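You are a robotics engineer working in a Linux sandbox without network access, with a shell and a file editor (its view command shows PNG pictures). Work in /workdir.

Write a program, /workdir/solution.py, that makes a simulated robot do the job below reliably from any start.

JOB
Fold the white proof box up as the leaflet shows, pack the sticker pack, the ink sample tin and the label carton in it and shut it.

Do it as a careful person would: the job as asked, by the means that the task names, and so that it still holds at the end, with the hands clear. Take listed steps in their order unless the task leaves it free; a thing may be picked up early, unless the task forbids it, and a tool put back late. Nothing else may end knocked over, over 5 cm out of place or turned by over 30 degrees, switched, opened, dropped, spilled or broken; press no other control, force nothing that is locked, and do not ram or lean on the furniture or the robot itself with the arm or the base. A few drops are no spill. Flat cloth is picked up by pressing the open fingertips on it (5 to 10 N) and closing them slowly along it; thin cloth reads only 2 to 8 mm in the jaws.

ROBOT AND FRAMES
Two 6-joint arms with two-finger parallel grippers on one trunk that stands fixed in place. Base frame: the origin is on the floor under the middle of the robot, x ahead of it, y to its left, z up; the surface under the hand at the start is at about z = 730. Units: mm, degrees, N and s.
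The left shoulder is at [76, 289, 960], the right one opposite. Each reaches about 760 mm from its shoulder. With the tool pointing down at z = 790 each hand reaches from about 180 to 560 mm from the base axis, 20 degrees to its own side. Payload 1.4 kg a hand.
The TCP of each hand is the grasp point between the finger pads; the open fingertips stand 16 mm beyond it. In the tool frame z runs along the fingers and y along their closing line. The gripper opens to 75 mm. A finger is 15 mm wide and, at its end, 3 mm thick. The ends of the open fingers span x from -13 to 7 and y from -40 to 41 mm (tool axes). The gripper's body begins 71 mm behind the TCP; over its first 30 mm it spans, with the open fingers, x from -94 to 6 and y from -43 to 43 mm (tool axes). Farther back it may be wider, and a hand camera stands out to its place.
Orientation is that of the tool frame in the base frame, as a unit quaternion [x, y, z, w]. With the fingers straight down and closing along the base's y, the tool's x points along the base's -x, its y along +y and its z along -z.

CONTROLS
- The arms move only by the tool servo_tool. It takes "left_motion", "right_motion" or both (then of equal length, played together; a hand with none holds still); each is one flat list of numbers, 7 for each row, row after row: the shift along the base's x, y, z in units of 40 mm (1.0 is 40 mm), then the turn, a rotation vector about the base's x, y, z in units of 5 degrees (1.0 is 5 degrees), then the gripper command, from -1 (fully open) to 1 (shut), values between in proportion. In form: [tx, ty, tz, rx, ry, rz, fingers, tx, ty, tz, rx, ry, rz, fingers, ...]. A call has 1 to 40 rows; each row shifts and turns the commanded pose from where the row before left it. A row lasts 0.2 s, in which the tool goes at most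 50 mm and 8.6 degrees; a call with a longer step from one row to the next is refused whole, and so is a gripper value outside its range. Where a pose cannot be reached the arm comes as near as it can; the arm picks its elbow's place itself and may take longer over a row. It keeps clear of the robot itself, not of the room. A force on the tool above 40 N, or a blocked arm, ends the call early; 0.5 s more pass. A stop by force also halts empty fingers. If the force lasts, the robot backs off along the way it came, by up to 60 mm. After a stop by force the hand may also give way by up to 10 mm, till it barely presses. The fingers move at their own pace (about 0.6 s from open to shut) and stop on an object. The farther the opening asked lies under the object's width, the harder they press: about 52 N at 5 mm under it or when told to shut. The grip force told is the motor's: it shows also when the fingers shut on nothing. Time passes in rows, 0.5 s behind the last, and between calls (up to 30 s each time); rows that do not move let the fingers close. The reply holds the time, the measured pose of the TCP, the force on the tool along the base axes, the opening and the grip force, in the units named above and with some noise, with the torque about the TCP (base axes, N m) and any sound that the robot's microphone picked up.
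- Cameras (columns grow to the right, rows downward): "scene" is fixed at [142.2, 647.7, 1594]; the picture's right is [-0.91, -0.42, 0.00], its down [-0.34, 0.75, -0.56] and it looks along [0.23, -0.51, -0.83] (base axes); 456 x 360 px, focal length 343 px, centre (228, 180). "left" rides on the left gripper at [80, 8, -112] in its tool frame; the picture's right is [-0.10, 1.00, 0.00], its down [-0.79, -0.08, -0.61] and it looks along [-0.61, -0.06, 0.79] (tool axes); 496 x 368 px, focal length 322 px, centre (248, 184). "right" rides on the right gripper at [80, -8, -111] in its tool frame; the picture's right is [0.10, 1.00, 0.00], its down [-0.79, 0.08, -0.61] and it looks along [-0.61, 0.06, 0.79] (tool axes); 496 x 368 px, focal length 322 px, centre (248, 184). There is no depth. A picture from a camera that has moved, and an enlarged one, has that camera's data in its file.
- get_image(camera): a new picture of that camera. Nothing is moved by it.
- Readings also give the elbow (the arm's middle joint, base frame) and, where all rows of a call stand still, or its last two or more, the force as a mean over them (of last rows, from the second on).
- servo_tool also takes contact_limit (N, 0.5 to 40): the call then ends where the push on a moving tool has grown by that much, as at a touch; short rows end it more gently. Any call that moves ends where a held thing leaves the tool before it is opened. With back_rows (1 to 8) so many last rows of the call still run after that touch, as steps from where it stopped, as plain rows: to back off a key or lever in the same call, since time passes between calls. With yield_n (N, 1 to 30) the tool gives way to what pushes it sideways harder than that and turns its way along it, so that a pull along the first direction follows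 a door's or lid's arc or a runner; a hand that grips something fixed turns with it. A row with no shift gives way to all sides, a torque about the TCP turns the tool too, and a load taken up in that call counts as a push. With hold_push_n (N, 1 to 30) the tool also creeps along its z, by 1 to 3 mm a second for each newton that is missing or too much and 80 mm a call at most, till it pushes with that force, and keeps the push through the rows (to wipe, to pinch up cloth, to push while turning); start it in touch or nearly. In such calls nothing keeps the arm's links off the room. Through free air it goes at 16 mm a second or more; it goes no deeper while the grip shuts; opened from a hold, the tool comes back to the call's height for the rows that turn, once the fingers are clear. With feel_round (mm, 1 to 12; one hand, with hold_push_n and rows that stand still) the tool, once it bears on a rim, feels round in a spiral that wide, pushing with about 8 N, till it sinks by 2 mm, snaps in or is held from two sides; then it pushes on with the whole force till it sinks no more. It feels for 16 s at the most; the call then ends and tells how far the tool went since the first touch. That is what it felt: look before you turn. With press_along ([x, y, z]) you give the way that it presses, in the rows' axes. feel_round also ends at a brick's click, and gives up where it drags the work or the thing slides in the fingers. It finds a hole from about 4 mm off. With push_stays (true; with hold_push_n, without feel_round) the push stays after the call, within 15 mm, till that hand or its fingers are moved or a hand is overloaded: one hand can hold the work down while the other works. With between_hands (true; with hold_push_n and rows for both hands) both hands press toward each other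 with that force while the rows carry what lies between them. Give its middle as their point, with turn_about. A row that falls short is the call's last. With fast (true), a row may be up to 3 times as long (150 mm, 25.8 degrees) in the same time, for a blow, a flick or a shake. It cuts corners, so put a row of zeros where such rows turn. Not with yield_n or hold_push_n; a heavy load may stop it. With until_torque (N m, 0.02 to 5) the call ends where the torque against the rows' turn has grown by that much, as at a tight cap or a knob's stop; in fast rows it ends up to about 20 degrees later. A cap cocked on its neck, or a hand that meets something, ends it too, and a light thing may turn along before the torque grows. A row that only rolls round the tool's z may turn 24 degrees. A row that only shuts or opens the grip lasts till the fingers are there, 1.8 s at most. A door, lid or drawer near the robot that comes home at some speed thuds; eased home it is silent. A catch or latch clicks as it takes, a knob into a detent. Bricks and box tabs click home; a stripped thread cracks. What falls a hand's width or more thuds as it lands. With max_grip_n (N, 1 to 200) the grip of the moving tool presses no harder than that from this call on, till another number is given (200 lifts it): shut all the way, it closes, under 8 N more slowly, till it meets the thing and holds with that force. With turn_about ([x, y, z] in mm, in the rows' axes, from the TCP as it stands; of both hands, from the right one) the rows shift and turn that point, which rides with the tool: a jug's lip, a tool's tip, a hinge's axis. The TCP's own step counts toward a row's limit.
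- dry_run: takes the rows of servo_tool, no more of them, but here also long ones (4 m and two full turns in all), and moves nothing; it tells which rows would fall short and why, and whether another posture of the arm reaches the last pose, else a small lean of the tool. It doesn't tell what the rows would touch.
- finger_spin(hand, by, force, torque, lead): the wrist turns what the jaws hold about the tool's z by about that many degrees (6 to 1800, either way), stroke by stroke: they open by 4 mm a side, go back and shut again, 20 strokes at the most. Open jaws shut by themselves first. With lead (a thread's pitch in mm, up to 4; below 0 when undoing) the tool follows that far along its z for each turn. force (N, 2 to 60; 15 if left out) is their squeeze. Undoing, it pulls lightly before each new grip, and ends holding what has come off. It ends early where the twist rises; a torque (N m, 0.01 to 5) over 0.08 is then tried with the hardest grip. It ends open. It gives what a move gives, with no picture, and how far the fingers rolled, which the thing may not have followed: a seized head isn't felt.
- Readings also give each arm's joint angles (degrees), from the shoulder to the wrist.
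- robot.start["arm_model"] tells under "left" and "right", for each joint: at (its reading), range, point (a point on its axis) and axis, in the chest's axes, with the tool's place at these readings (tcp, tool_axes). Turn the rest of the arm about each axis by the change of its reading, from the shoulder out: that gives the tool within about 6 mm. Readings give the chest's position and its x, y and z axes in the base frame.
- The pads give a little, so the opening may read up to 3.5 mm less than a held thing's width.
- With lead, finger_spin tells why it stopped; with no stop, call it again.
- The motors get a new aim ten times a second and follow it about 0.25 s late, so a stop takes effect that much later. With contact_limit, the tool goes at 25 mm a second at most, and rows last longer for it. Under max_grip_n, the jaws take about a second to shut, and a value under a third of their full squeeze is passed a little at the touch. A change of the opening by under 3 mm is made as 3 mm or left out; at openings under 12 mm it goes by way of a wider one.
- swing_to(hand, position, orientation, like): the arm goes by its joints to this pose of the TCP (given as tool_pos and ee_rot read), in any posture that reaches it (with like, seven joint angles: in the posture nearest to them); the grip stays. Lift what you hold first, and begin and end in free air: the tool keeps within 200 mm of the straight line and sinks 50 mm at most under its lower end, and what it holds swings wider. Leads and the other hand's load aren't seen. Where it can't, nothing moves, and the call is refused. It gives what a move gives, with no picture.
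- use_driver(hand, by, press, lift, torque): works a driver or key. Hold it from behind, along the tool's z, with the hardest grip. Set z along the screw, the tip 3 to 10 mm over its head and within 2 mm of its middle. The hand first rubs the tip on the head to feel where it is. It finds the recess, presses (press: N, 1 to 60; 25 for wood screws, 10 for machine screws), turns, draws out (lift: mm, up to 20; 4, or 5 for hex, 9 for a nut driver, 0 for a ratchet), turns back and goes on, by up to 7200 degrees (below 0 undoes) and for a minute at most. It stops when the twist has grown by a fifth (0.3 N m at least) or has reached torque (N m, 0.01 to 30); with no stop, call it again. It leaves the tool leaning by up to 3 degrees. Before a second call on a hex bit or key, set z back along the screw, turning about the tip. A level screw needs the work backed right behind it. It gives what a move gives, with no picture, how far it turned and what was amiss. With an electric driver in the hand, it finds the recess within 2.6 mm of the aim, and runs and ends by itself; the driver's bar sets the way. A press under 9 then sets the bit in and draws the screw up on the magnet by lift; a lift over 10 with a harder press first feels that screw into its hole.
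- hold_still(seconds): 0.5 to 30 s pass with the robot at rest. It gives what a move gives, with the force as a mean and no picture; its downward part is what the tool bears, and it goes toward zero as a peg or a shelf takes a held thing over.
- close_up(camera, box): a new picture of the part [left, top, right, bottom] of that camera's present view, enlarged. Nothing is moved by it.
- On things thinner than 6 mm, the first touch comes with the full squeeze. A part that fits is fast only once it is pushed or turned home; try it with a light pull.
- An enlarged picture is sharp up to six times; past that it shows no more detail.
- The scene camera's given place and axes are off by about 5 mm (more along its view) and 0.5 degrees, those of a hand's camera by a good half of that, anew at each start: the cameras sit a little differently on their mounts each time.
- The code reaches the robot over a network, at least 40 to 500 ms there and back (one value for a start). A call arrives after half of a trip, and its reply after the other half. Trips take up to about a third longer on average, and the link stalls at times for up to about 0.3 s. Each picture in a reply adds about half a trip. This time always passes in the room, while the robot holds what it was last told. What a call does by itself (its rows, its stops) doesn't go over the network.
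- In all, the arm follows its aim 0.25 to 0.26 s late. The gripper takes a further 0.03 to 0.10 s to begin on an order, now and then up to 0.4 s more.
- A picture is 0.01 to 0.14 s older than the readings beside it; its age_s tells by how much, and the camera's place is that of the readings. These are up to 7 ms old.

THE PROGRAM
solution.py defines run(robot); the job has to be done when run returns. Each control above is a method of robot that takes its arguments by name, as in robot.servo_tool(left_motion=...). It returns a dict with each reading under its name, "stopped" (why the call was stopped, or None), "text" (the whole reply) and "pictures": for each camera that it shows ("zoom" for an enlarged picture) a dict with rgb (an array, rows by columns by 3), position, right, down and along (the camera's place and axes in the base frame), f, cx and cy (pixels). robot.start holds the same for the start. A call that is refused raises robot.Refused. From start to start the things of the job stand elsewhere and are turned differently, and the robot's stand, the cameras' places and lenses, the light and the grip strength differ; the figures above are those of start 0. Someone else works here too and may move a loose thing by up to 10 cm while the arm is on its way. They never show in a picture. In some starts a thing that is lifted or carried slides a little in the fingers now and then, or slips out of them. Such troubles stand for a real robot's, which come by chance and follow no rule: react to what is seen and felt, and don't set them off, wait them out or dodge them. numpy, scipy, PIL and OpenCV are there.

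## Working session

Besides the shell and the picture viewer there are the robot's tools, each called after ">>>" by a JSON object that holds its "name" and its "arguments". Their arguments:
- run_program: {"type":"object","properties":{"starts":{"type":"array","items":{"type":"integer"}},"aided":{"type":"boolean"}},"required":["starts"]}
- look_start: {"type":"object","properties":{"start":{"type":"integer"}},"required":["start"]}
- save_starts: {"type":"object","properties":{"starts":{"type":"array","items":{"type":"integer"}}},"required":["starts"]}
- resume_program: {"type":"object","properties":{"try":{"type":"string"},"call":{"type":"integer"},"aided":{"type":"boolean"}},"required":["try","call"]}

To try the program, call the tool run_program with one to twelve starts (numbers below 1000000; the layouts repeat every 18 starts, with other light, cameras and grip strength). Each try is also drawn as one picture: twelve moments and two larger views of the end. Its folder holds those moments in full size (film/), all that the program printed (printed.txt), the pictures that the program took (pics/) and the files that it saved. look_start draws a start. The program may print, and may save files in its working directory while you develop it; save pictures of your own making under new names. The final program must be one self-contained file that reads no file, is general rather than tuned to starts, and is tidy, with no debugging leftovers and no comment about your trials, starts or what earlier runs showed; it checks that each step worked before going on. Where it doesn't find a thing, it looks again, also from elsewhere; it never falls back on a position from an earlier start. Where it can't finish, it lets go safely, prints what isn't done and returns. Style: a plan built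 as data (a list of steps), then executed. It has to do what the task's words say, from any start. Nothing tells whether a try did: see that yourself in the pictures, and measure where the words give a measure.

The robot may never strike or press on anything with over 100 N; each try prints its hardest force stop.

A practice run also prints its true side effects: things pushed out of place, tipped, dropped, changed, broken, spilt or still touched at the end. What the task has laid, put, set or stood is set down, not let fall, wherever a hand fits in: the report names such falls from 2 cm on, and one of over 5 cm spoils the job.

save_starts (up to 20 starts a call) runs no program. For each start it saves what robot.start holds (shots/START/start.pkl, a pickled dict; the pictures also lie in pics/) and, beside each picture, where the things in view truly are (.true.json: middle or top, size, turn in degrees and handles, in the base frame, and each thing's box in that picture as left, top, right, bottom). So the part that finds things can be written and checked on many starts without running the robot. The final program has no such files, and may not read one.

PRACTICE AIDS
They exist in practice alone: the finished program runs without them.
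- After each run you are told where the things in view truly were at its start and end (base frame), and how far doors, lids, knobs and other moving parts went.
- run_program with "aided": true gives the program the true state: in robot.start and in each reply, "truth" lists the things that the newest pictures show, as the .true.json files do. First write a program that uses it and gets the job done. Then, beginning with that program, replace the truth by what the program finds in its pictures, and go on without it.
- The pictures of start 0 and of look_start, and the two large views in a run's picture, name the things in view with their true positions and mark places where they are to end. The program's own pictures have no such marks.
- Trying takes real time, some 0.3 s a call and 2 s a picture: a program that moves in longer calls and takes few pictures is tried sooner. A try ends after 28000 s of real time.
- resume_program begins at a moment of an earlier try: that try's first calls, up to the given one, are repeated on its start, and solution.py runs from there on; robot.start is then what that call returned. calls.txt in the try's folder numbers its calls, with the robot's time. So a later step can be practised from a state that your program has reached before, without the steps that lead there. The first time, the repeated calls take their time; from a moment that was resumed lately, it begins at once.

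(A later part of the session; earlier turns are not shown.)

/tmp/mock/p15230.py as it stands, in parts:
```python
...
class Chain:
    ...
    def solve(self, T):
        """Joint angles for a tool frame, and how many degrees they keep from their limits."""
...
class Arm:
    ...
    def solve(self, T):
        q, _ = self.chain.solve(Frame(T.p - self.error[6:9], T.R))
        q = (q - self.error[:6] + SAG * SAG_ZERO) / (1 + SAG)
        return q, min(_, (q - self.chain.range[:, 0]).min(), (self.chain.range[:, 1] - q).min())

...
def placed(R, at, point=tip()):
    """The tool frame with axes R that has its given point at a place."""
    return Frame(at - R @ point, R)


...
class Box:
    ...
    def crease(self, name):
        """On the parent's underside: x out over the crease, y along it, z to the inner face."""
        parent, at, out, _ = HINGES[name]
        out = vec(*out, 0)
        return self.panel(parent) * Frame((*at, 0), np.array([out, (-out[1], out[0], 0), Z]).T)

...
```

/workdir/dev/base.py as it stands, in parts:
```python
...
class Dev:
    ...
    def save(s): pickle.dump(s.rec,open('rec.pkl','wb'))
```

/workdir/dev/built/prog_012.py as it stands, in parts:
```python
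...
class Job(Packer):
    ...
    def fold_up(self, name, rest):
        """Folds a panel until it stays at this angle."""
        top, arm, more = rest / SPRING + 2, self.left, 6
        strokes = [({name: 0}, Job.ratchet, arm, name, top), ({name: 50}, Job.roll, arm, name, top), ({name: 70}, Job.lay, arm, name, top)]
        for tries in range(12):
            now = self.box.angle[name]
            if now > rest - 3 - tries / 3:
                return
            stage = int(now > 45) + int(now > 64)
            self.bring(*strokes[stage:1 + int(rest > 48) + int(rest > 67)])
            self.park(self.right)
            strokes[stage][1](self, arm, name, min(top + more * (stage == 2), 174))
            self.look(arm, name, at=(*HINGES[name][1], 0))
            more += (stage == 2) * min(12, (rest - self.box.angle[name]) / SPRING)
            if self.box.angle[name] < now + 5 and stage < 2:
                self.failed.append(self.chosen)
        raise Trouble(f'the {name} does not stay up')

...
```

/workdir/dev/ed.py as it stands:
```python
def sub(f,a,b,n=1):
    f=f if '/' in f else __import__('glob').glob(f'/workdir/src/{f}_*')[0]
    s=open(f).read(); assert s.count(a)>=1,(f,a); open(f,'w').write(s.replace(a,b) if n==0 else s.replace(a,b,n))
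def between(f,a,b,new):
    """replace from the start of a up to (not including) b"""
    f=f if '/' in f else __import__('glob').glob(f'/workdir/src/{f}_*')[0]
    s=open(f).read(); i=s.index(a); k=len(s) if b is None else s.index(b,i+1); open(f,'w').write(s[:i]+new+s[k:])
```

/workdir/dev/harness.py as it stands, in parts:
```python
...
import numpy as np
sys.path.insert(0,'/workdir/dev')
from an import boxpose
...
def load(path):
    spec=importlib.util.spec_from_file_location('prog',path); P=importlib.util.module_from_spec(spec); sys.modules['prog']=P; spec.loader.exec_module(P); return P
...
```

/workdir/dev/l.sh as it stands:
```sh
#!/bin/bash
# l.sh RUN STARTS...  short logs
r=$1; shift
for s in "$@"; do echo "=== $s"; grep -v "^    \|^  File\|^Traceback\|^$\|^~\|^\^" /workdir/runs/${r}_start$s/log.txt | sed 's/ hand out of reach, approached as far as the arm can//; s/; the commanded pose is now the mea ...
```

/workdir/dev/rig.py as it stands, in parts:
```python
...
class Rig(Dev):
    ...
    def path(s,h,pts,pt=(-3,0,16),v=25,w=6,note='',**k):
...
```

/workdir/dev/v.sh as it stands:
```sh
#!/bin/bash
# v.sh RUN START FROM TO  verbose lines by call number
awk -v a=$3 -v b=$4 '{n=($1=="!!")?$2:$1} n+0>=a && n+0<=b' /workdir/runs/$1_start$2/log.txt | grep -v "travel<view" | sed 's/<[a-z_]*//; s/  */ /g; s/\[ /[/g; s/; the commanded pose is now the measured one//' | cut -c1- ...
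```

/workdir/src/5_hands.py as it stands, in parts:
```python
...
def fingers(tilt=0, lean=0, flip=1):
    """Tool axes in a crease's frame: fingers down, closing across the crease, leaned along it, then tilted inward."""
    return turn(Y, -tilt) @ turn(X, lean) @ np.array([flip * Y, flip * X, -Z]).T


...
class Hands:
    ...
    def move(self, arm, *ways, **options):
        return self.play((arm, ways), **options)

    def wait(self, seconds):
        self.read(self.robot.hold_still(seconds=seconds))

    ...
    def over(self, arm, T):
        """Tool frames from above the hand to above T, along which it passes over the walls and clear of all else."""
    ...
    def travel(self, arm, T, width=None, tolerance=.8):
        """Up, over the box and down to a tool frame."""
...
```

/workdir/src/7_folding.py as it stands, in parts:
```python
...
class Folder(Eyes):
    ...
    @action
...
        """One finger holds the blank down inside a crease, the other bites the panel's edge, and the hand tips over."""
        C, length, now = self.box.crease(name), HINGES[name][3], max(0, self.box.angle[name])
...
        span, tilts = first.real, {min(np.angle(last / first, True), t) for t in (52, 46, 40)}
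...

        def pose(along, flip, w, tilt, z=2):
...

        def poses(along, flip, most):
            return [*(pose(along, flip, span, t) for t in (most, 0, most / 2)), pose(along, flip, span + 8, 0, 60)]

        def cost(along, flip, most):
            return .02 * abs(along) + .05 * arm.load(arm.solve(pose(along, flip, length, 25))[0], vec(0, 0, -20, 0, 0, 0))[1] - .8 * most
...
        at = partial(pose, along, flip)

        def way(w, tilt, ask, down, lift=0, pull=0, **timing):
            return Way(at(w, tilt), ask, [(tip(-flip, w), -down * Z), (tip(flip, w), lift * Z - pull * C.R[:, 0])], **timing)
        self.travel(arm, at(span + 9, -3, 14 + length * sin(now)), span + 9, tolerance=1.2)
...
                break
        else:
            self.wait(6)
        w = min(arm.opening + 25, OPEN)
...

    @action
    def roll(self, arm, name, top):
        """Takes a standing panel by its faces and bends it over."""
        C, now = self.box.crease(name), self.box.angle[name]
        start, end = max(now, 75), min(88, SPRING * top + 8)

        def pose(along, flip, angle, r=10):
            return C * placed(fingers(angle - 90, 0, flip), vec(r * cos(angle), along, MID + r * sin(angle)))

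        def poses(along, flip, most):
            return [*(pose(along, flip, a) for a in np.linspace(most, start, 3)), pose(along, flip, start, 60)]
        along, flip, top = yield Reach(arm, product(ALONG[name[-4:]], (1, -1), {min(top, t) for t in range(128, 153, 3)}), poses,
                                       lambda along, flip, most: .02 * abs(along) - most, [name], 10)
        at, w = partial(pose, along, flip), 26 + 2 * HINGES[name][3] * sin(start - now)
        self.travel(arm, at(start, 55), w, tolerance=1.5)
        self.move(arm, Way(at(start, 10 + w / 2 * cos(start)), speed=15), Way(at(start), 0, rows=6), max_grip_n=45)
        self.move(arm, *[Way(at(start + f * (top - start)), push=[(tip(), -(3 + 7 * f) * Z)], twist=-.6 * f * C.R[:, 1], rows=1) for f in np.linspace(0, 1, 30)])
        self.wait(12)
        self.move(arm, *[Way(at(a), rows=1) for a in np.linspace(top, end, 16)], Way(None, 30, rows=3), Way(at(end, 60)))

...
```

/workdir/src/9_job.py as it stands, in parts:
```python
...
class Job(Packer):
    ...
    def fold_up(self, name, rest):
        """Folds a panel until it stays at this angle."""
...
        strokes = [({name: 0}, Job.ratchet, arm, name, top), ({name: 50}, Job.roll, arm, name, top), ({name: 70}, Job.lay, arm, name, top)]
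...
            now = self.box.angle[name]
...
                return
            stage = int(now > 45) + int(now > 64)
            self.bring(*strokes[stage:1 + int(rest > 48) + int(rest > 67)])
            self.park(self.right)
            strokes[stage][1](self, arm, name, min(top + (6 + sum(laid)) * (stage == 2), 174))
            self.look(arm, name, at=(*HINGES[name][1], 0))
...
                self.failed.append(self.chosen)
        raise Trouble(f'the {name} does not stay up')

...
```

>>> {"name": "run_program", "arguments": {"starts": [11,13,16], "aided": true}}

```text
start 11: the program ran to its end; ended at 858 s after 547 calls; force stops 1, the hardest at 40 N; side effects: none; picture: runs/083_start11/film.png
truly, at the start (base frame, mm): white proof box middle [343.0, 19.0, 731.0], turned 6.0 degrees; sticker pack middle [423.0, -231.0, 749.0], turned -158.0 degrees; white proof box inside top [343.0, 20.0, 733.0], turned 6.0 degrees; ink sample tin middle [447.0, -316.0, 753.0], turned -161.0 degrees; label carton middle [485.0, -399.0, 752.0], turned -165.0 degrees; white proof box left side middle [227.0, 6.0, 731.0], turned to 0.0 degrees (shut 90.0, open 0.0); white proof box left front ear middle [239.0, -105.0, 731.0], turned to -0.0 degrees (shut 90.0, open 0.0); white proof box front wall middle [354.0, -93.0, 731.0], turned to -0.0 degrees (shut 90.0, open 0.0); proofs board middle [453.0, -320.0, 737.0], turned -161.0 degrees; white proof box wall top middle [357.0, -121.0, 731.0], turned to -0.0 degrees (shut 90.0, open 0.0); white proof box left back ear middle [216.0, 117.0, 731.0], turned to 0.0 degrees (shut 90.0, open 0.0); white proof box back wall middle [331.0, 130.0, 731.0], turned to -0.0 degrees (shut 90.0, open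 0.0); white proof box inner wall middle [360.0, -149.0, 731.0], turned to -0.0 degrees (shut 90.0, open 0.0); white proof box right side middle [459.0, 31.0, 731.0], turned to 0.0 degrees (shut 90.0, open 0.0); white proof box right front ear middle [470.0, -81.0, 731.0], turned to -0.0 degrees (shut 90.0, open 0.0); white proof box right back ear middle [447.0, 141.0, 731.0], turned to 0.0 degrees (shut 90.0, open 0.0)
truly, at the end (base frame, mm): white proof box middle [387.0, 59.0, 731.0], turned 10.0 degrees; sticker pack middle [423.0, -231.0, 749.0], turned -158.0 degrees; white proof box inside top [387.0, 61.0, 733.0], turned 10.0 degrees; ink sample tin middle [447.0, -316.0, 753.0], turned -161.0 degrees; label carton middle [485.0, -399.0, 752.0], turned -165.0 degrees; white proof box back wall middle [368.0, 169.0, 732.0], turned to 0.0 degrees (shut 90.0, open 0.0); white proof box left back ear middle [254.0, 149.0, 738.0], turned to 0.1 degrees (shut 90.0, open 0.0); white proof box left side middle [273.0, 40.0, 738.0], turned to 14.0 degrees (shut 90.0, open 0.0); white proof box right back ear middle [481.0, 188.0, 742.0], turned to 0.0 degrees (shut 90.0, open 0.0); white proof box lid middle [351.0, 274.0, 732.0], turned to -0.0 degrees (shut 90.0, open 0.0); white proof box right side middle [500.0, 78.0, 742.0], turned to 24.0 degrees (shut 90.0, open 0.0); white proof box left lid wing middle [245.0, 260.0, 732.0], turned to 0.7 degrees (shut 90.0, open 0.0); proofs board middle [453.0, -320.0, 737.0], turned -161.0 degrees; white proof box front wall middle [406.0, -51.0, 732.0], turned to 0.4 degrees (shut 90.0, open 0.0); white proof box right lid wing middle [455.0, 295.0, 732.0], turned to 0.1 degrees (shut 90.0, open 0.0); white proof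 box left front ear middle [292.0, -71.0, 738.0], turned to 0.1 degrees (shut 90.0, open 0.0)
truly, parts that move: white proof box left side turns from 90 (shut) to 0 (open) degrees: 0 at the start, 0 to 37.9 on the way, 14 at the end; white proof box left front ear turns from 90 (shut) to 0 (open) degrees: -0 at the start, -0 to 0.1 on the way, 0.1 at the end; white proof box front wall turns from 90 (shut) to 0 (open) degrees: -0 at the start, -0.3 to 1 on the way, 0.4 at the end; white proof box wall top turns from 90 (shut) to 0 (open) degrees: -0 at the start, -0 to 16.1 on the way, 0.7 at the end; white proof box left back ear turns from 90 (shut) to 0 (open) degrees: 0 at the start, 0 to 0.1 on the way, 0.1 at the end; white proof box back wall turns from 90 (shut) to 0 (open) degrees: -0 at the start, -0 to 1.9 on the way, 0 at the end; white proof box inner wall turns from 90 (shut) to 0 (open) degrees: -0 at the start, -0.6 to 14.6 on the way, 0.1 at the end; white proof box right side turns from 90 (shut) to 0 (open) degrees: 0 at the start, 0 to 49.4 on the way, 24 at the end

start 13: the program ran to its end; ended at 858 s after 554 calls; force stops 1, the hardest at 40 N; side effects: none; picture: runs/083_start13/film.png
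truly, at the start (base frame, mm): white proof box middle [362.0, 59.0, 731.0], turned -11.0 degrees; sticker pack middle [306.0, -268.0, 749.0], turned -82.0 degrees; white proof box inside top [362.0, 61.0, 733.0], turned -11.0 degrees; ink sample tin middle [394.0, -265.0, 753.0], turned -85.0 degrees; label carton middle [483.0, -249.0, 752.0], turned -89.0 degrees; white proof box left side middle [247.0, 81.0, 731.0], turned to 0.0 degrees (shut 90.0, open 0.0); proofs board middle [398.0, -260.0, 737.0], turned -85.0 degrees; white proof box left front ear middle [226.0, -29.0, 731.0], turned to -0.0 degrees (shut 90.0, open 0.0); white proof box front wall middle [340.0, -51.0, 731.0], turned to -0.0 degrees (shut 90.0, open 0.0); white proof box inner wall middle [330.0, -106.0, 731.0], turned to -0.0 degrees (shut 90.0, open 0.0); white proof box wall top middle [335.0, -79.0, 731.0], turned to -0.0 degrees (shut 90.0, open 0.0); white proof box left back ear middle [269.0, 190.0, 731.0], turned to 0.0 degrees (shut 90.0, open 0.0); white proof box back wall middle [383.0, 169.0, 731.0], turned to -0.0 degrees (shut 90.0, open 0.0); white proof box right side middle [476.0, 37.0, 731.0], turned to 0.0 degrees (shut 90.0, open 0.0); white proof box right front ear middle [455.0, -74.0, 731.0], turned to -0.0 degrees (shut 90.0, open 0.0); white proof box right back ear middle [497.0, 146.0, 731.0], turned to 0.0 degrees (shut 90.0, open 0.0)
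truly, at the end (base frame, mm): white proof box middle [376.0, 62.0, 732.0], turned -6.0 degrees; sticker pack middle [306.0, -268.0, 749.0], turned -82.0 degrees; white proof box inside top [377.0, 63.0, 733.0], turned -6.0 degrees; ink sample tin middle [394.0, -265.0, 753.0], turned -85.0 degrees; label carton middle [483.0, -249.0, 752.0], turned -89.0 degrees; white proof box back wall middle [388.0, 173.0, 732.0], turned to 0.0 degrees (shut 90.0, open 0.0); white proof box left back ear middle [273.0, 185.0, 738.0], turned to 0.6 degrees (shut 90.0, open 0.0); white proof box left side middle [261.0, 74.0, 738.0], turned to 14.1 degrees (shut 90.0, open 0.0); proofs board middle [398.0, -260.0, 737.0], turned -85.0 degrees; white proof box right back ear middle [503.0, 160.0, 740.0], turned to 0.0 degrees (shut 90.0, open 0.0); white proof box right side middle [491.0, 49.0, 740.0], turned to 20.8 degrees (shut 90.0, open 0.0); white proof box lid middle [400.0, 279.0, 732.0], turned to -0.0 degrees (shut 90.0, open 0.0); white proof box left lid wing middle [294.0, 293.0, 732.0], turned to 0.8 degrees (shut 90.0, open 0.0); white proof box front wall middle [364.0, -50.0, 732.0], turned to 0.5 degrees (shut 90.0, open 0.0); white proof box left front ear middle [249.0, -38.0, 738.0], turned to 0.0 degrees (shut 90.0, open 0.0); white proof box wall top middle [361.0, -78.0, 732.0], turned to 0.1 degrees (shut 90.0, open 0.0)
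truly, parts that move: white proof box left side turns from 90 (shut) to 0 (open) degrees: 0 at the start, 0 to 39.7 on the way, 14.1 at the end; white proof box left front ear turns from 90 (shut) to 0 (open) degrees: -0 at the start, -0 to 0.1 on the way, 0 at the end; white proof box front wall turns from 90 (shut) to 0 (open) degrees: -0 at the start, -0.2 to 0.7 on the way, 0.5 at the end; white proof box inner wall turns from 90 (shut) to 0 (open) degrees: -0 at the start, -0 to 18.4 on the way, 4 at the end; white proof box wall top turns from 90 (shut) to 0 (open) degrees: -0 at the start, -0.2 to 12.7 on the way, 0.1 at the end; white proof box left back ear turns from 90 (shut) to 0 (open) degrees: 0 at the start, 0 to 0.6 on the way, 0.6 at the end; white proof box back wall turns from 90 (shut) to 0 (open) degrees: -0 at the start, -0 to 2.4 on the way, 0 at the end; white proof box right side turns from 90 (shut) to 0 (open) degrees: 0 at the start, 0 to 45.6 on the way, 20.8 at the end

start 16: the program ran to its end; ended at 828 s after 553 calls; force stops 1, the hardest at 40 N; side effects: none; picture: runs/083_start16/film.png
truly, at the start (base frame, mm): white proof box middle [454.0, 100.0, 731.0], turned -12.0 degrees; sticker pack middle [530.0, -173.0, 749.0], turned -135.0 degrees; white proof box inside top [454.0, 102.0, 733.0], turned -12.0 degrees; ink sample tin middle [585.0, -242.0, 753.0], turned -138.0 degrees; label carton middle [651.0, -303.0, 752.0], turned -142.0 degrees; white proof box left side middle [339.0, 123.0, 731.0], turned to 0.0 degrees (shut 90.0, open 0.0); white proof box left front ear middle [317.0, 13.0, 731.0], turned to -0.0 degrees (shut 90.0, open 0.0); white proof box left back ear middle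 [362.0, 232.0, 731.0], turned to 0.0 degrees (shut 90.0, open 0.0); white proof box inner wall middle [420.0, -65.0, 731.0], turned to -0.0 degrees (shut 90.0, open 0.0); white proof box front wall middle [431.0, -9.0, 731.0], turned to -0.0 degrees (shut 90.0, open 0.0); white proof box wall top middle [425.0, -37.0, 731.0], turned to -0.0 degrees (shut 90.0, open 0.0); white proof box back wall middle [476.0, 210.0, 731.0], turned to -0.0 degrees (shut 90.0, open 0.0); white proof box left lid wing middle [394.0, 338.0, 731.0], turned to 0.0 degrees (shut 90.0, open 0.0); white proof box right side middle [568.0, 77.0, 731.0], turned to 0.0 degrees (shut 90.0, open 0.0); proofs board middle [592.0, -242.0, 737.0], turned -138.0 degrees; white proof box right front ear middle [545.0, -34.0, 731.0], turned to -0.0 degrees (shut 90.0, open 0.0)
truly, at the end (base frame, mm): white proof box middle [406.0, 142.0, 732.0], turned -12.0 degrees; sticker pack middle [530.0, -173.0, 749.0], turned -135.0 degrees; white proof box inside top [406.0, 143.0, 733.0], turned -12.0 degrees; ink sample tin middle [585.0, -242.0, 753.0], turned -138.0 degrees; label carton middle [651.0, -303.0, 752.0], turned -142.0 degrees; white proof box left back ear middle [316.0, 274.0, 739.0], turned to 0.1 degrees (shut 90.0, open 0.0); white proof box left side middle [293.0, 165.0, 739.0], turned to 16.2 degrees (shut 90.0, open 0.0); white proof box back wall middle [429.0, 251.0, 732.0], turned to 0.0 degrees (shut 90.0, open 0.0); white proof box lid middle [450.0, 355.0, 732.0], turned to -0.0 degrees (shut 90.0, open 0.0); white proof box right back ear middle [542.0, 227.0, 738.0], turned to 0.1 degrees (shut 90.0, open 0.0); white proof box right side middle [519.0, 118.0, 738.0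], turned to 16.1 degrees (shut 90.0, open 0.0); white proof box left lid wing middle [347.0, 380.0, 732.0], turned to 0.8 degrees (shut 90.0, open 0.0); white proof box front wall middle [383.0, 32.0, 732.0], turned to 0.0 degrees (shut 90.0, open 0.0); white proof box wall top middle [378.0, 4.0, 732.0], turned to -0.1 degrees (shut 90.0, open 0.0); white proof box right lid wing middle [555.0, 337.0, 732.0], turned to 0.1 degrees (shut 90.0, open 0.0); white proof box inner wall middle [372.0, -23.0, 735.0], turned to 7.0 degrees (shut 90.0, open 0.0)
truly, parts that move: white proof box left side turns from 90 (shut) to 0 (open) degrees: 0 at the start, 0 to 44 on the way, 16.2 at the end; white proof box left front ear turns from 90 (shut) to 0 (open) degrees: -0 at the start, -0 to -0 on the way, -0 at the end; white proof box left back ear turns from 90 (shut) to 0 (open) degrees: 0 at the start, 0 to 0.1 on the way, 0.1 at the end; white proof box inner wall turns from 90 (shut) to 0 (open) degrees: -0 at the start, -0.2 to 22.8 on the way, 7 at the end; white proof box front wall turns from 90 (shut) to 0 (open) degrees: -0 at the start, -0.2 to 0.1 on the way, 0 at the end; white proof box wall top turns from 90 (shut) to 0 (open) degrees: -0 at the start, -0.1 to 13.9 on the way, -0.1 at the end; white proof box back wall turns from 90 (shut) to 0 (open) degrees: -0 at the start, -0 to 2.1 on the way, 0 at the end; white proof box left lid wing turns from 90 (shut) to 0 (open) degrees: 0 at the start, 0 to 0.8 on the way, 0.8 at the end
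```

```bash
cd /workdir; for s in 11 13 16; do echo "== $s"; grep "^T \|^S \|^X \|Error" runs/083_start$s/log.txt | awk '$1=="T"{if($2!=p)printf "\n%s: ",$2; p=$2; printf "%s  ",$3; next}{printf "\n%s",$0}'; echo; done
```

```text
== 11

inner: P:12,9,9,-13/6/8=-0  R:5,5,5,5/7/11=14  T:12,12,11,11/6/12=14  Q:16,16,-7,-14/12/13=0  S:6,5,4,-1/8/10=15  
right: T:10,10,-6,-14/7/19=0  R:10,-15,-15,-15/6/15=0  P:11,10,10,-11/12/20=5  Q:10,9,8,6/8/19=34  S:5,4,4,2/14/20=37  T:9,6,5,2/4/19=42  R:6,4,3,-4/7/13=44  P:5,4,-5,-5/12/20=46  Q:5,1,-5,-5/13/20=48  S:-2,-2,-5,-6/13/19=49  
left: P:4,4,4,3/13/21=26  R:4,4,1,-14/8/12=6  T:4,3,3,3/10/17=28  Q:3,3,2,-3/11/18=26  S:-2,-2,-2,-2/15/18=33  P:4,3,3,-2/11/18=34  R:3,2,2,-1/10/12=34  T:1,-2,-2,-3/13/2=16!  Q:2,2,1,-3/13/20=38  S:-3,-3,-3,-3/14/18=37  
== 13

inner: P:7,7,3,2/7/22=18  R:9,9,8,-15/9/16=4  T:10,9,9,8/6/20=17  Q:8,8,8,6/15/22=18  S:5,4,4,-20/9/20=5  
right: T:11,11,-7,-14/6/14=0  R:9,8,8,-15/11/10=4  P:8,8,7,-12/13/12=9  Q:10,9,0,-2/12/13=26  S:3,3,1,-2/10/15=26  T:6,5,4,4/7/17=36  R:9,8,5,1/10/14=36  P:10,7,6,1/8/16=39  Q:6,4,-3,-4/11/16=42  S:-3,-4,-4,-4/8/17=46  
left: P:0,0,-2,-14/8/19=0  R:-2,-2,-2,-2/8/11=26  T:-3,-3,-3,-3/6/14=26  Q:-1,-1,-2,-2/14/19=32  S:-5,-5,-5,-5/15/21=33  P:-1,-1,-2,-2/8/18=36  R:-0,-2,-2,-2/14/17=38  T:-2,-2,-2,-3/13/-0=17!  Q:2,1,-2,-3/12/19=40  S:-4,-4,-4,-4/14/20=38  
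== 16

inner: P:9,9,8,8/12/24=13  R:6,5,5,5/6/18=16  T:8,8,-14,-14/5/20=2  Q:7,7,7,6/10/24=15  S:3,3,2,2/14/24=23  
right: T:8,7,-14,-14/7/16=0  R:6,6,3,2/7/14=27  P:8,7,5,2/12/14=29  Q:6,6,5,-2/15/14=31  S:1,0,0,-0/13/15=34  T:7,4,3,-2/6/14=33  R:8,4,1,-6/8/10=32  P:7,4,4,-3/8/13=35  Q:2,2,0,-3/10/14=38  S:1,1,-2,-3/12/13=40  
left: P:2,2,2,1/11/22=27  R:-1,-1,-1,-2/6/15=33  T:-2,-2,-2,-2/10/17=35  Q:4,4,2,0/12/18=40  S:-8,-8,-8,-8/11/20=26  P:-3,-3,-3,-3/12/20=39  R:-0,-1,-1,-4/10/13=41  T:-0,-1,-4,-4/6/17=42  Q:-2,-3,-3,-4/14/20=44  S:-4,-4,-4,-4/14/19=40  
```

```bash
cd /workdir; cat > /tmp/e.py <<'EOF'
import sys; sys.path.insert(0,'/workdir/dev')
from ed import *
between('7','''    @action
    def ratchet''','''    @action
    def roll(''','''    @action
    def ratchet(self, arm, name, top):
        """One finger holds the blank down inside a crease, the other bites the panel's edge, and the hand tips over."""
        C, length, now = self.box.crease(name), HINGES[name][3], max(0, self.box.angle[name])
        first, last = (length * cis(a) + 7 for a in (now, top))
        span, tilts = first.real, {min(np.angle(last / first, True), t) for t in (52, 46, 40)}
        press, grip = 26 - 4 * (now > 12), (13, 11, 15)[len(self.failed) % 3]

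        def pose(along, flip, w, tilt, z=2):
            return C * placed(fingers(tilt, 0, flip), vec(-7, along, z), tip(-flip, w))

        def poses(along, flip, most):
            return [*(pose(along, flip, span, t) for t in (most, 0, most / 2)), pose(along, flip, span + 8, 0, 60)]

        def cost(along, flip, most):
            return .02 * abs(along) + .05 * arm.load(arm.solve(pose(along, flip, length, 25))[0], vec(0, 0, -20, 0, 0, 0))[1] - .8 * most
        along, flip, most = yield Reach(arm, product(ALONG[name[-4:]], (1, -1), tilts), poses, cost, [name], 25)
        at = partial(pose, along, flip)

        def way(w, tilt, ask, down, lift=0, pull=0, **timing):
            return Way(at(w, tilt), ask, [(tip(-flip, w), -down * Z), (tip(flip, w), lift * Z - pull * C.R[:, 0])], **timing)
        self.travel(arm, at(span + 9, -3, 14 + length * sin(now)), span + 9, tolerance=1.2)
        self.move(arm, Way(at(span + 9, -3, 4), speed=12), way(span + 9, -3, span + 9, press - 7, -6))
        self.move(arm, way(span, -3, span - 22, press - 7, -6, 2, rows=9), max_grip_n=grip)
        for tilts in ((0, 3, 6), (10, 14), (18, 22), np.linspace(22, max(22, most), 6)[1:]):
            ways = [way(span - .15 * max(0, t - 22), t, span - 22, press - .15 * max(0, t - 22), min(t - 2, 3), 2, rows=3) for t in tilts]
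            if not self.move(arm, *ways, max_grip_n=grip) or (now < 12 and arm.opening < span - 19):
                break
        else:
            self.wait(6)
        w = min(arm.opening + 25, OPEN)
        self.move(arm, way(w, tilts[-1], w, 16, rows=3), way(w, 6, w, 6, speed=14), Way(at(w, 6, 4)), Way(at(w, 6, 16 + length)), max_grip_n=45)

''')
sub('9','for tries in range(12):','for tries in range(18):')
sub('9','if now > rest - 3 - tries / 3:','if now > rest - 3 - len(laid):')
sub('9','top, arm, more = rest / SPRING + 2, self.left, 6','top, arm, laid = rest / SPRING + 2, self.left, []')
sub('9','min(top + more * (stage == 2), 174))','min(top + (6 + sum(laid)) * (stage == 2), 174))')
sub('9','''            more += (stage == 2) * min(12, (rest - self.box.angle[name]) / SPRING)
            if self.box.angle[name] < now + 5 and stage < 2:
''','''            if stage == 2:
                laid.append(min(12, (rest - self.box.angle[name]) / SPRING))
            elif self.box.angle[name] < now + 4:
''')
EOF
python3 /tmp/e.py; grep -c "meet the robot" runs/083_*/log.txt; for s in 11 13; do N=200 W=150 dev/l.sh 080 $s | grep -v "^ route" | sed 's/ e\[[^]]*\]//' | awk '/^== .* 3 /{f=1} f&&n++<14'; done; grep "track\|roll_front" runs/080_start11/log.txt | sed 's/<[a-z_]*//; s/  */ /g; s/\[ /[/g; s/ dq.*//' | cut -c1-110 | awk '$2=="track"' | head -16
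```

```text
runs/083_start11/log.txt:0
runs/083_start13/log.txt:2
runs/083_start16/log.txt:0
== 669 t1176 3 turn the four ears in
 ratchet[0,-1,37] p84 [402.6 126.7 -16.4] s0.79 RS=86(88) IW=12(12)
 ratchet[0,-1,26] p86 [402.2 130.5 -16.4] s0.81
 ratchet[0,-1,24] p88 [404. 137.1 -16.3] s0.82
 ratchet[0,-1,22] p90 [404.6 144.9 -16.1] s0.82 IW=17(22)
 ratchet[0,-1,22] p92 [405.2 150.6 -16. ] s0.80 IW=21(24)
 !! 857 settle<track stopped in row 1 (right hand): the arm was blocked (hand on something outside)
 roll_front[20,-1] p93 [389.3 119.9 -16.3] s0.78 WT=60(13) IW=120(138)
 why lock_front<attempt [270. -20. 20.] ik,room,trunk,other [-2.2 45.4 20.8 5. ] [0 1 3 2]
PRINT Once more, since the left hand does not reach
== 868 t1431 trouble
 !! 869 leave<attempt left: row 1 (row 1: joint 4 at its end (1 is at the shoulder); short by 16.0 mm and 3.0 degrees)
 !! 870 travel<park left: row 1 (row 1: joint 4 at its end (1 is at the shoulder); short by 42.0 mm and 6.0 degrees)
 roll_front[20,-1] p96 [377.7 88.1 -13. ] s0.66 LS=91(83) FW=50 IW=120(83) LFE=90(85) RFE=87
== 791 t1410 3 turn the four ears in
 ratchet[0,-1,37] p94 [392.7 159.9 -5.5] s0.76
 !! 830 ratchet<fold_up stopped in row 2 (left hand): the held thing left the tool
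 ratchet[-15,-1,37] p96 [398.9 166.7 -7. ] s0.73 IW=4(6)
 ratchet[0,-1,34] p98 [399.6 171.7 -7.1] s0.77 IW=14(15)
 ratchet[0,-1,25] p100 [399.5 173.1 -6.9] s0.74 IW=18(20)
 ratchet[0,-1,22] p102 [399.4 174.2 -6.8] s0.79 IW=23(24)
 !! 977 track<roll_front stopped in row 2 (right hand): the arm was blocked (hand on something outside)
 !! 981 track<roll_front stopped in row 1 (right hand): the arm was blocked (hand on something outside)
 !! 984 settle<track stopped in row 1 (right hand): the arm was blocked (hand on something outside)
 why peer<look [300. 70. 40. -20.] ik,room,trunk,other [43.3 96. 60.8 26. ] [0 0 0 0]
PRINT Once more, since the left hand does not reach
== 1005 t1663 trouble
 !! 1006 leave<attempt left: row 1 (row 1: joint 4 at its end (1 is at the shoulder); short by 4.0 mm and 1.0 degrees)
 813 track r [-33.9 -184.8 2.5] miss [1.1 -7. -2.6] w 0.0 F [-0. -5. 2.]
 817 track r [-33.9 -173.1 22.5] miss [1. 0.8 0.5] w 0.0 F [-0. -5. 1.]
 818 track r [-35.1 -155.6 41.2] miss [-0.1 3. 0.1] w 0.0 F [0. -5. -1.]
 822 track r [-34.9 -147.8 53.1] miss [0.1 -5.2 -3.3] w 0.0 F [4. 0. -2.]
 826 track r [-38.1 -118.5 77.9] miss [-3.1 7. 9.1] w 0.0 F [3. 1. -1.]
 830 track r [-31.1 -108. 76.3] miss [3.9 -1.5 -1. ] w 0.0 F [-1. -5. 0.]
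 832 track r [-34.1 -87.8 78. ] miss [0.9 -1.3 -3.8] w 0.0 F [-0. -5. 2.]
 836 track r [-35.7 -74.3 82.6] miss [-0.7 -1.8 2.8] w 0.0 F [-1. -5. 1.]
 840 track r [-35.7 -62.8 75.7] miss [-0.7 1.7 6. ] w 0.0 F [-1. -5. 3.]
 844 track r [-31.4 -48. 79.1] miss [3.6 37. 30. ] w 49.8 F [-1. 3. 9.]
 848 track r [-32.6 -69.5 62.2] miss [2.4 16.2 21.9] w 49.6 F [-2. -1. 18.]
 852 track r [-34.4 -78.5 49.7] miss [0.6 5.8 17.4] w 39.7 F [-4. -1. 25.]
 856 track r [-33.8 -84. 45.4] miss [1.3 -2.5 26.7] w 23.4 F [-5. -1. 31.]
 860 track r [-30.5 -58.5 18.5] miss [4.5 25.1 11.8] w 11.8 F [-0. -1. 7.]
 911 track r [-19.9 -55.2 53.6] miss [0. 0. 0.] w 0.0 F [1. 0. 3.]
 915 track r [-22. -59.3 42.6] miss [13. 15.3 18.1] w 0.0 F [1. 2. 3.]
```

```bash
cd /workdir; for s in 16 6 10 13; do echo == $s; grep "dry" runs/080_start$s/log.txt | cut -c1-200 | sed 's/  */ /g' | awk '{k=$0; gsub(/[0-9.]+/,"",k)} !(k in seen){seen[k]=1; print}' | head -4; done; dev/v.sh 080 16 955 986 | sed 's/ dq.*//' | tail -14; grep -n "leave\|let_go" runs/080_start0/log.txt | sed 's/<[a-z_]*//; s/  */ /g; s/\[ /[/g; s/ dq.*//' | tail -22 | head -9
```

```text
== 16
 dry left hand would fall short: row 5, 6, 7, 8, 9, 10, 11 (row 5: joint 4 at its end (1 is at the shoulder); short by 2.0 mm and 4.0 degrees; no clear posture reaches the las
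 dry left hand would fall short: row 4, 5, 6, 7, 8, 9, 10, 11 (row 4: joint 4 at its end (1 is at the shoulder); short by 6.0 mm and 5.0 degrees; no clear posture reaches the 
 dry left hand would fall short: row 7, 8, 9, 10, 11 (row 7: the arm would meet the other arm; short by 13.0 mm and 11.0 degrees; no clear posture reaches the last pose from h
 dry left hand would fall short: row 8, 9, 10, 11 (row 8: the arm would meet the other arm; short by 3.0 mm and 2.0 degrees; no clear posture reaches the last pose from here)
== 6
 dry left hand would fall short: row 6, 7, 8, 9, 10, 11 (row 6: the arm would meet the other arm; short by 7.0 mm and 8.0 degrees; no clear posture reaches the last pose from 
 dry left hand would fall short: row 7, 8, 9, 10, 11 (row 7: joint 4 at its end (1 is at the shoulder); short by 3.0 mm and 3.0 degrees; no clear posture reaches the last pose
 dry left hand would fall short: row 9, 10, 11 (row 9: joint 4 at its end (1 is at the shoulder); short by 3.0 mm and 3.0 degrees; no clear posture reaches the last pose from 
 dry left hand would fall short: row 6, 7, 8, 9, 10, 11 (row 6: the arm would meet the other arm; short by 9.0 mm and 17.0 degrees; no clear posture reaches the last pose from
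== 10
 dry left hand would fall short: row 9, 10, 11 (row 9: the arm would meet the other arm; short by 21.0 mm and 14.0 degrees; another posture of the arm reaches the last pose)
 dry left hand would fall short: row 2, 3, 4, 5, 6 (row 2: the arm would meet the other arm; short by 19.0 mm and 4.0 degrees; another posture of the arm reaches the last pose
 dry left hand would fall short: row 2, 3, 4, 5, 6, 7, 8, 9, 10 (row 2: the arm would meet the other arm; short by 12.0 mm and 3.0 degrees; another posture of the arm reaches 
 dry left hand would fall short: row 13, 14, 15, 16 (row 13: the arm would meet the other arm; short by 20.0 mm and 30.0 degrees; another posture of the arm reaches the last p
== 13
 dry left hand would fall short: row 3, 4, 5, 6, 7, 8, 9, 10 (row 3: the arm would meet the other arm; short by 24.0 mm and 2.0 degrees; another posture of the arm reaches the
 dry left hand would fall short: row 3, 4, 5, 6, 7, 8, 9, 10 (row 3: the arm would meet the other arm; short by 8.0 mm and 0.0 degrees; another posture of the arm reaches the 
 dry left hand would fall short: row 3, 4, 5, 6, 7, 8, 9, 10 (row 3: the arm would meet the other arm; short by 20.0 mm and 1.0 degrees; no clear posture reaches the last pose
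 dry left hand would fall short: row 2, 3, 4, 5, 6, 7, 8, 9, 10 (row 2: the arm would meet the other arm; short by 6.0 mm and 1.0 degrees; another posture of the arm reaches t
 955 settle r [-33.7 -83.1 33. ] miss [1.3 1.1 -0. ] w 40.7 F [-1. -1. 7.]
 956 track r [-33.9 -77. 33.1] miss [1.1 4.5 13.7] w 24.9 F [-2. -3. 10.]
 957 settle r [-33.8 -77.7 31.9] miss [1.3 3.9 12.4] w 24.4 F [-2. -2. 12.]
 958 settle r [-33.6 -77.3 29.7] miss [1.4 4.2 10.3] w 24.4 F [-1. 2. 14.]
 959 settle r [-33.6 -77.8 25.9] miss [1.5 3.7 6.4] w 24.2 F [-1. -0. 14.]
 960 track r [-33.3 -81.4 21.8] miss [1.7 2.2 14.3] w 14.5 F [-3. -2. 16.]
 961 settle r [-32.6 -83.1 10. ] miss [2.4 0.5 2.5] w 13.0 F [-2. 2. 16.]
 !! 962 settle stopped in row 1 (right hand): the held thing left the tool
 962 settle r [-31.7 -79.9 5.8] miss [0. 0. 0.] w 12.3 F [1. -0. -0.]
 963 settle r [-33.9 -81.2 5.9] miss [1.1 2.4 -1.6] w 12.3 F [1. 8. -0.]
 964 let_go l [16.7 26. 121.9] miss [16.6 -19.1 56.8] w 0.0 F [0. 0. -2.]
 !! 986 leave left hand out of reach, approached as far as the arm can: row 3 (row 3: joint 4 at its end (1 is at the shoulder); short by 16.0 mm and 
 986 leave l [-52.4 48. 206.4] miss [0. 0. 0.] w 16.1 F [-2. 0. -2.]
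499: 654 leave r [-337.5 -410.2 176.9] miss [-0.7 -0.9 -1.7] w 32.0 F [-0. -1. 1.]
500: 655 let_go r [-338.9 -408.3 237.9] miss [-2.2 1. -0.7] w 32.0 F [-0. 0. -2.]
550: 712 let_go r [-61. -168.9 59.8] miss [-1. -0.9 -2.2] w 0.0 F [-0. -0. -1.]
570: 736 let_go r [-60.5 -170.3 62.7] miss [-0.6 -2.3 0.7] w 0.0 F [2. 2. -2.]
592: 762 let_go r [63. -169.3 70.6] miss [3. -1.3 6.8] w 0.0 F [4. 2. -1.]
611: 785 let_go r [-63. -169.7 63.6] miss [-3.1 -1.8 -1.7] w 0.0 F [-1. -1. -1.]
776: 968 let_go l [-1.8 44.2 66.4] miss [-1.8 -0.7 1. ] w 0.0 F [-1. -0. -2.]
798: 991 let_go l [70.4 -80.9 114.9] miss [-1.6 1.9 1.8] w 0.0 F [-1. 0. -0.]
800: 993 let_go r [-61.4 -118.9 15.9] miss [-26.5 -35.4 -51.6] w 25.7 F [0. 2. -1.]
```

```bash
cd /workdir; python3 - <<'EOF'
import sys; sys.path.insert(0,'dev')
import pickle,numpy as np
from PIL import Image
ims=[]
for run,idx in (('080_start0',(105,106,107)),('080_start11',(93,)),('080_start16',(102,))):
    rec=pickle.load(open(f'runs/{run}/rec.pkl','rb'))
    for i in idx: ims.append(rec[i]['pic']['rgb']); print(run,i,rec[i]['n'],rec[i]['cam'])
W=np.zeros((368*2,496*3,3),np.uint8)
for k,im in enumerate(ims): W[368*(k//3):368*(k//3+1),496*(k%3):496*(k%3+1)]=im
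Image.fromarray(W).save('/tmp/m.png')
EOF
```

```text
080_start0 105 972 left
080_start0 106 998 left
080_start0 107 1002 left
080_start11 93 868 left
080_start16 102 979 left
```

View /tmp/m.png

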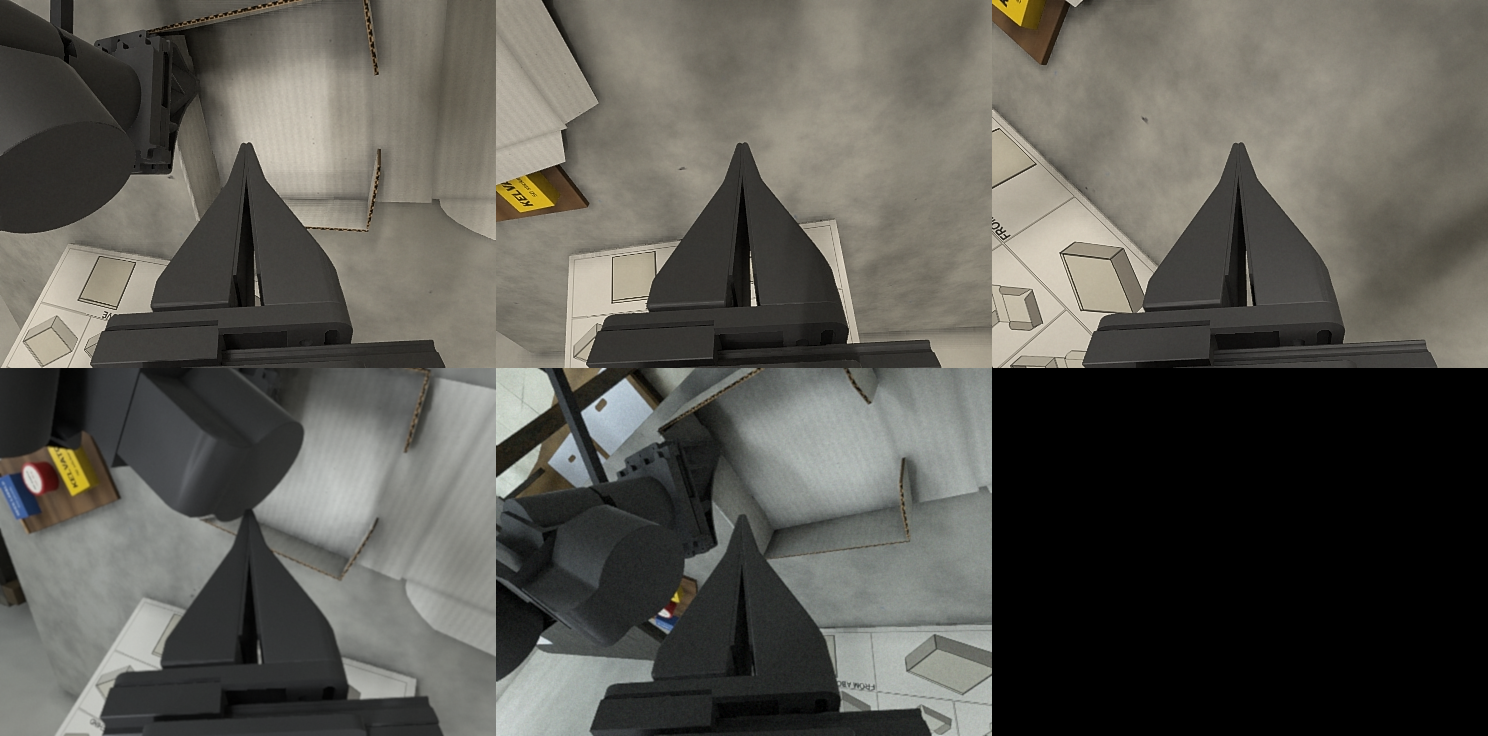

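```bash
cd /workdir; dev/v.sh 080 0 958 995 | sed 's/ dq.*//'; sed -n 306,372p dev/ops.py; ls dev/old | head -40 | tr '\n' ' '
```

```text
 958 settle r [-33.7 -83.2 31.1] miss [1.2 1. -2. ] w 40.3 F [3. 3. 2.]
 959 settle r [-34.6 -83.9 30.8] miss [0.3 0.4 -2.3] w 40.3 F [2. 2. 2.]
 960 track r [-35.7 -80.1 29.3] miss [-0.8 1.4 9.8] w 22.6 F [-2. -1. 6.]
 961 settle r [-34.7 -79.4 28.6] miss [0.3 2.1 9.1] w 22.7 F [1. 2. 7.]
 962 settle r [-34.2 -80.2 26.2] miss [0.8 1.4 6.8] w 22.8 F [-1. -2. 10.]
 963 settle r [-34.4 -80.4 22.6] miss [0.6 1.1 3.2] w 23.0 F [-1. 1. 10.]
 964 track r [-34.2 -84.8 19.8] miss [0.8 -1.2 12.3] w 11.6 F [-1. 1. 15.]
 965 settle r [-33.8 -84.9 2.9] miss [1.2 -1.3 -4.6] w 13.0 F [-0. 1. 10.]
 966 settle r [-34.7 -84.6 2.6] miss [0.3 -1. -4.9] w 12.8 F [-3. -0. 12.]
 967 settle r [-34.6 -84.3 2.9] miss [0.4 -0.8 -4.6] w 12.8 F [2. 4. 10.]
 968 let_go l [-1.8 44.2 66.4] miss [-1.8 -0.7 1. ] w 0.0 F [-1. -0. -2.]
 974 travel l [74.5 -83.3 68.5] miss [2.5 -0.7 2.4] w 0.0 F [2. -0. 1.]
 975 settle l [70.4 -83.1 64.7] miss [-1.6 -0.4 -1.3] w 0.0 F [-6. 3. 1.]
 976 settle l [71.1 -82.5 62.3] miss [-0.8 0.2 -3.7] w 0.0 F [2. -1. 0.]
 977 settle l [69.2 -81.8 62.7] miss [-2.8 0.9 -3.3] w 0.0 F [-2. 1. -0.]
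 978 press_top l [72.7 -83.9 59.2] miss [0.7 -1.2 4.2] w 0.0 F [3. 0. 0.]
 979 press_top l [73.3 -81.1 51.3] miss [1.4 1.6 -1.8] w 0.0 F [2. 0. 21.]
 980 press_top r [-35.4 -85.9 0.1] miss [-0.4 -2.4 -7.4] w 12.5 F [-2. -2. 14.]
 981 press_top l [72.2 -80.8 49.2] miss [0.2 1.9 -3.8] w 0.0 F [-0. 0. 27.]
 982 press_top r [-35.4 -85.8 0.1] miss [-0.4 -2.3 -7.4] w 11.8 F [-0. -0. 15.]
 983 press_top l [69.7 -79.6 44.5] miss [-2.3 3.1 -8.6] w 0.0 F [-0. 1. 30.]
 984 press_top r [-35.6 -87. 0.2] miss [-0.6 -3.4 -7.3] w 14.0 F [0. 0. 14.]
 985 press_top l [69.6 -79.4 44.3] miss [-2.4 3.2 -8.7] w 0.0 F [-2. 1. 33.]
 986 press_top r [-34.8 -87.1 0.3] miss [0.1 -3.5 -7.2] w 10.8 F [-2. -3. 14.]
 987 press_top l [69.3 -79.3 43.6] miss [-2.7 3.3 -9.4] w 0.0 F [-1. 1. 34.]
 988 press_top r [-34.4 -86.5 1.2] miss [0.6 -2.9 -6.3] w 10.4 F [-0. 0. 14.]
 989 press_top l [69.2 -79.4 43.6] miss [-2.8 3.3 -9.4] w 0.0 F [-1. 0. 34.]
 990 press_top r [-35.8 -88.8 0.6] miss [-0.8 -5.2 -6.9] w 16.4 F [1. 1. 15.]
 991 let_go l [70.4 -80.9 114.9] miss [-1.6 1.9 1.8] w 0.0 F [-1. 0. -0.]
 992 press_top r [-34.4 -92.6 2.2] miss [0.5 -9.1 -5.3] w 26.4 F [-2. -3. 11.]
 993 let_go r [-61.4 -118.9 15.9] miss [-26.5 -35.4 -51.6] w 25.7 F [0. 2. -1.]
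 994 travel r [-180.8 -556.7 180.1] miss [-4.4 -2.3 -3.9] w 25.9 F [1. 0. 0.]
    def roll_front(self, arm, holder):
        """Lifts the front wall with one finger, then folds the inner wall over the ears and squeezes its tabs home."""
        C = self.box.crease('front wall')
        edge = C.inv()(self.box.panel('inner wall')((0, -189.4, 0)))[0]

        def pose(lean, flip, s, z, w, tilt):
            lean *= np.clip((70 - s) / 70, 0, 1)
            return C * placed(fingers(tilt, lean, flip), vec(s, -35, z + 5 * abs(np.sin(np.radians(lean)))), tip(-flip, w))
        # the inner fingertip's way out from the crease and up, the opening and the tilt
        under = [(edge + 14, 4, 0, -30), (edge - 8, 5, 0, -30), (edge - 12, 22, 0, -32), (72, 41, 0, -35), (56, 56, 0, -38),
                 (39, 68, 0, -40), (20, 76, 0, -40), (0, 80, 0, -35), (-14, 78, 0, -30)]
        over = [(-22, 68, 0, -25), (-25, 56, 50, -20), (-25, 45, 50, -15), (-22, 34, 40, -10), (-17, 26, 24, -5), (-9, 20, 8, 0)]
        o = self.choose(product([arm], (20, 30), (1, -1)), lambda a, *o: [pose(*o, *p) for p in (under[0], under[5], over[0], over[3], over[5])] , lambda a, l, f: .3 * abs(l - 25))[1:]
        self.travel(arm, pose(*o, *under[0]), 0, tolerance=1.5)
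        for p in under[1:] + over:
            self.track(arm, pose(*o, *p), p[2], max_grip_n=200)
            self.st(arm, C, f'{p[0]:.0f} {p[1]:.0f} w{p[2]:.0f}', tip(-o[1], arm.opening))
            if p in over: self.look(arm.hand)
        self.move(arm, Way(None, 0, rows=4))
        self.st(arm, C, 'squeezed'); self.look(arm.hand)
        self.let_go(holder)
        self.mark()

    def press_top(self, arm):
        C = self.box.crease('front wall')

        def pose(arm, yaw, lean, tilt, z):
            return C * placed(turn(Y, -tilt) @ turn(X, lean) @ turn(Z, yaw) @ fingers(), vec(-4, 60, z))
        o = self.choose(product([arm], (60, 90, 120, 240, 270, 300), (-20, -10, 0, 10), (0, 10, 20)), lambda *o: [pose(*o, 70), pose(*o, 52)], lambda a, y, l, t: .2 * (abs(l) + t))
        self.travel(arm, pose(*o, 66), 0)
        self.move(arm, Way(pose(*o, 55), speed=8))
        for force in (8, 16, 24, 30, 35):
            self.move(arm, Way(pose(*o, 53), push=[(tip(), -force * Z)]))
            self.wait(3)
            self.st(arm, C, f'press {force}')
            self.look('right')
        self.wait(15)
        self.look(arm.hand)
        self.mark()
        self.let_go(arm)
        self.look(arm.hand)


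    def roll(self, arm, name, places, top=148, seconds=12):
        """Takes a standing panel by its faces and bends it over."""
        C, now = self.box.crease(name), self.box.angle[name]
        start, end = max(now, 75), min(88, .59 * top + 8)

        def pose(along, flip, angle, r=10):
            return C * placed(fingers(angle - 90, 0, flip), vec(r * cos(angle), along, MID + r * sin(angle)))
        _, *o, top = self.choose(product([arm], places, (1, -1), top - np.arange(0, 21, 4)),
                                 lambda a, c, f, t: [pose(c, f, start, 60), *(pose(c, f, b) for b in np.linspace(start, t, 3))], lambda a, c, f, t: .02 * abs(c) - t, but=[name])
        w = 26 + 2 * HINGES[name][3] * sin(start - now)
        self.travel(arm, pose(*o, start, 55), w, tolerance=1.5)
        self.move(arm, Way(pose(*o, start, 10 + w / 2 * cos(start)), speed=15), Way(pose(*o, start), 0, rows=6), max_grip_n=45)
        self.st(arm, C, 'shut')
        self.move(arm, *[Way(pose(*o, a), push=[(tip(), -(3 + 7 * f) * Z)], twist=-.6 * f * C.R[:, 1], rows=1) for f in np.linspace(0, 1, 16) for a in [start + f * (top - start)]])
        self.st(arm, C, f'rolled {np.degrees(np.arcsin(arm.true().R[:, 2] @ C.R[:, 0])):.0f}')
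        self.wait(seconds)
        self.look(arm.hand, note='top')
        self.move(arm, *[Way(pose(*o, a), rows=1) for a in np.linspace(top, end, 10)], Way(None, 30, rows=3), Way(pose(*o, end, 60)))
        self.look(arm.hand, note='done')

    def lid_pose(self, yaw, v, z, lean, u=0, point=tip()):
        """Closed fingertips at a place over the box's middle line, the hand leaning toward the back."""
        return self.box.frame() * placed(turn(X, -lean) @ turn(Z, yaw) @ fingers(), vec(u, v, z), point)

an.py base.py calfit.py calrun.py kin.py mock.py ops_068.py rig.py show.py vis.py 
```

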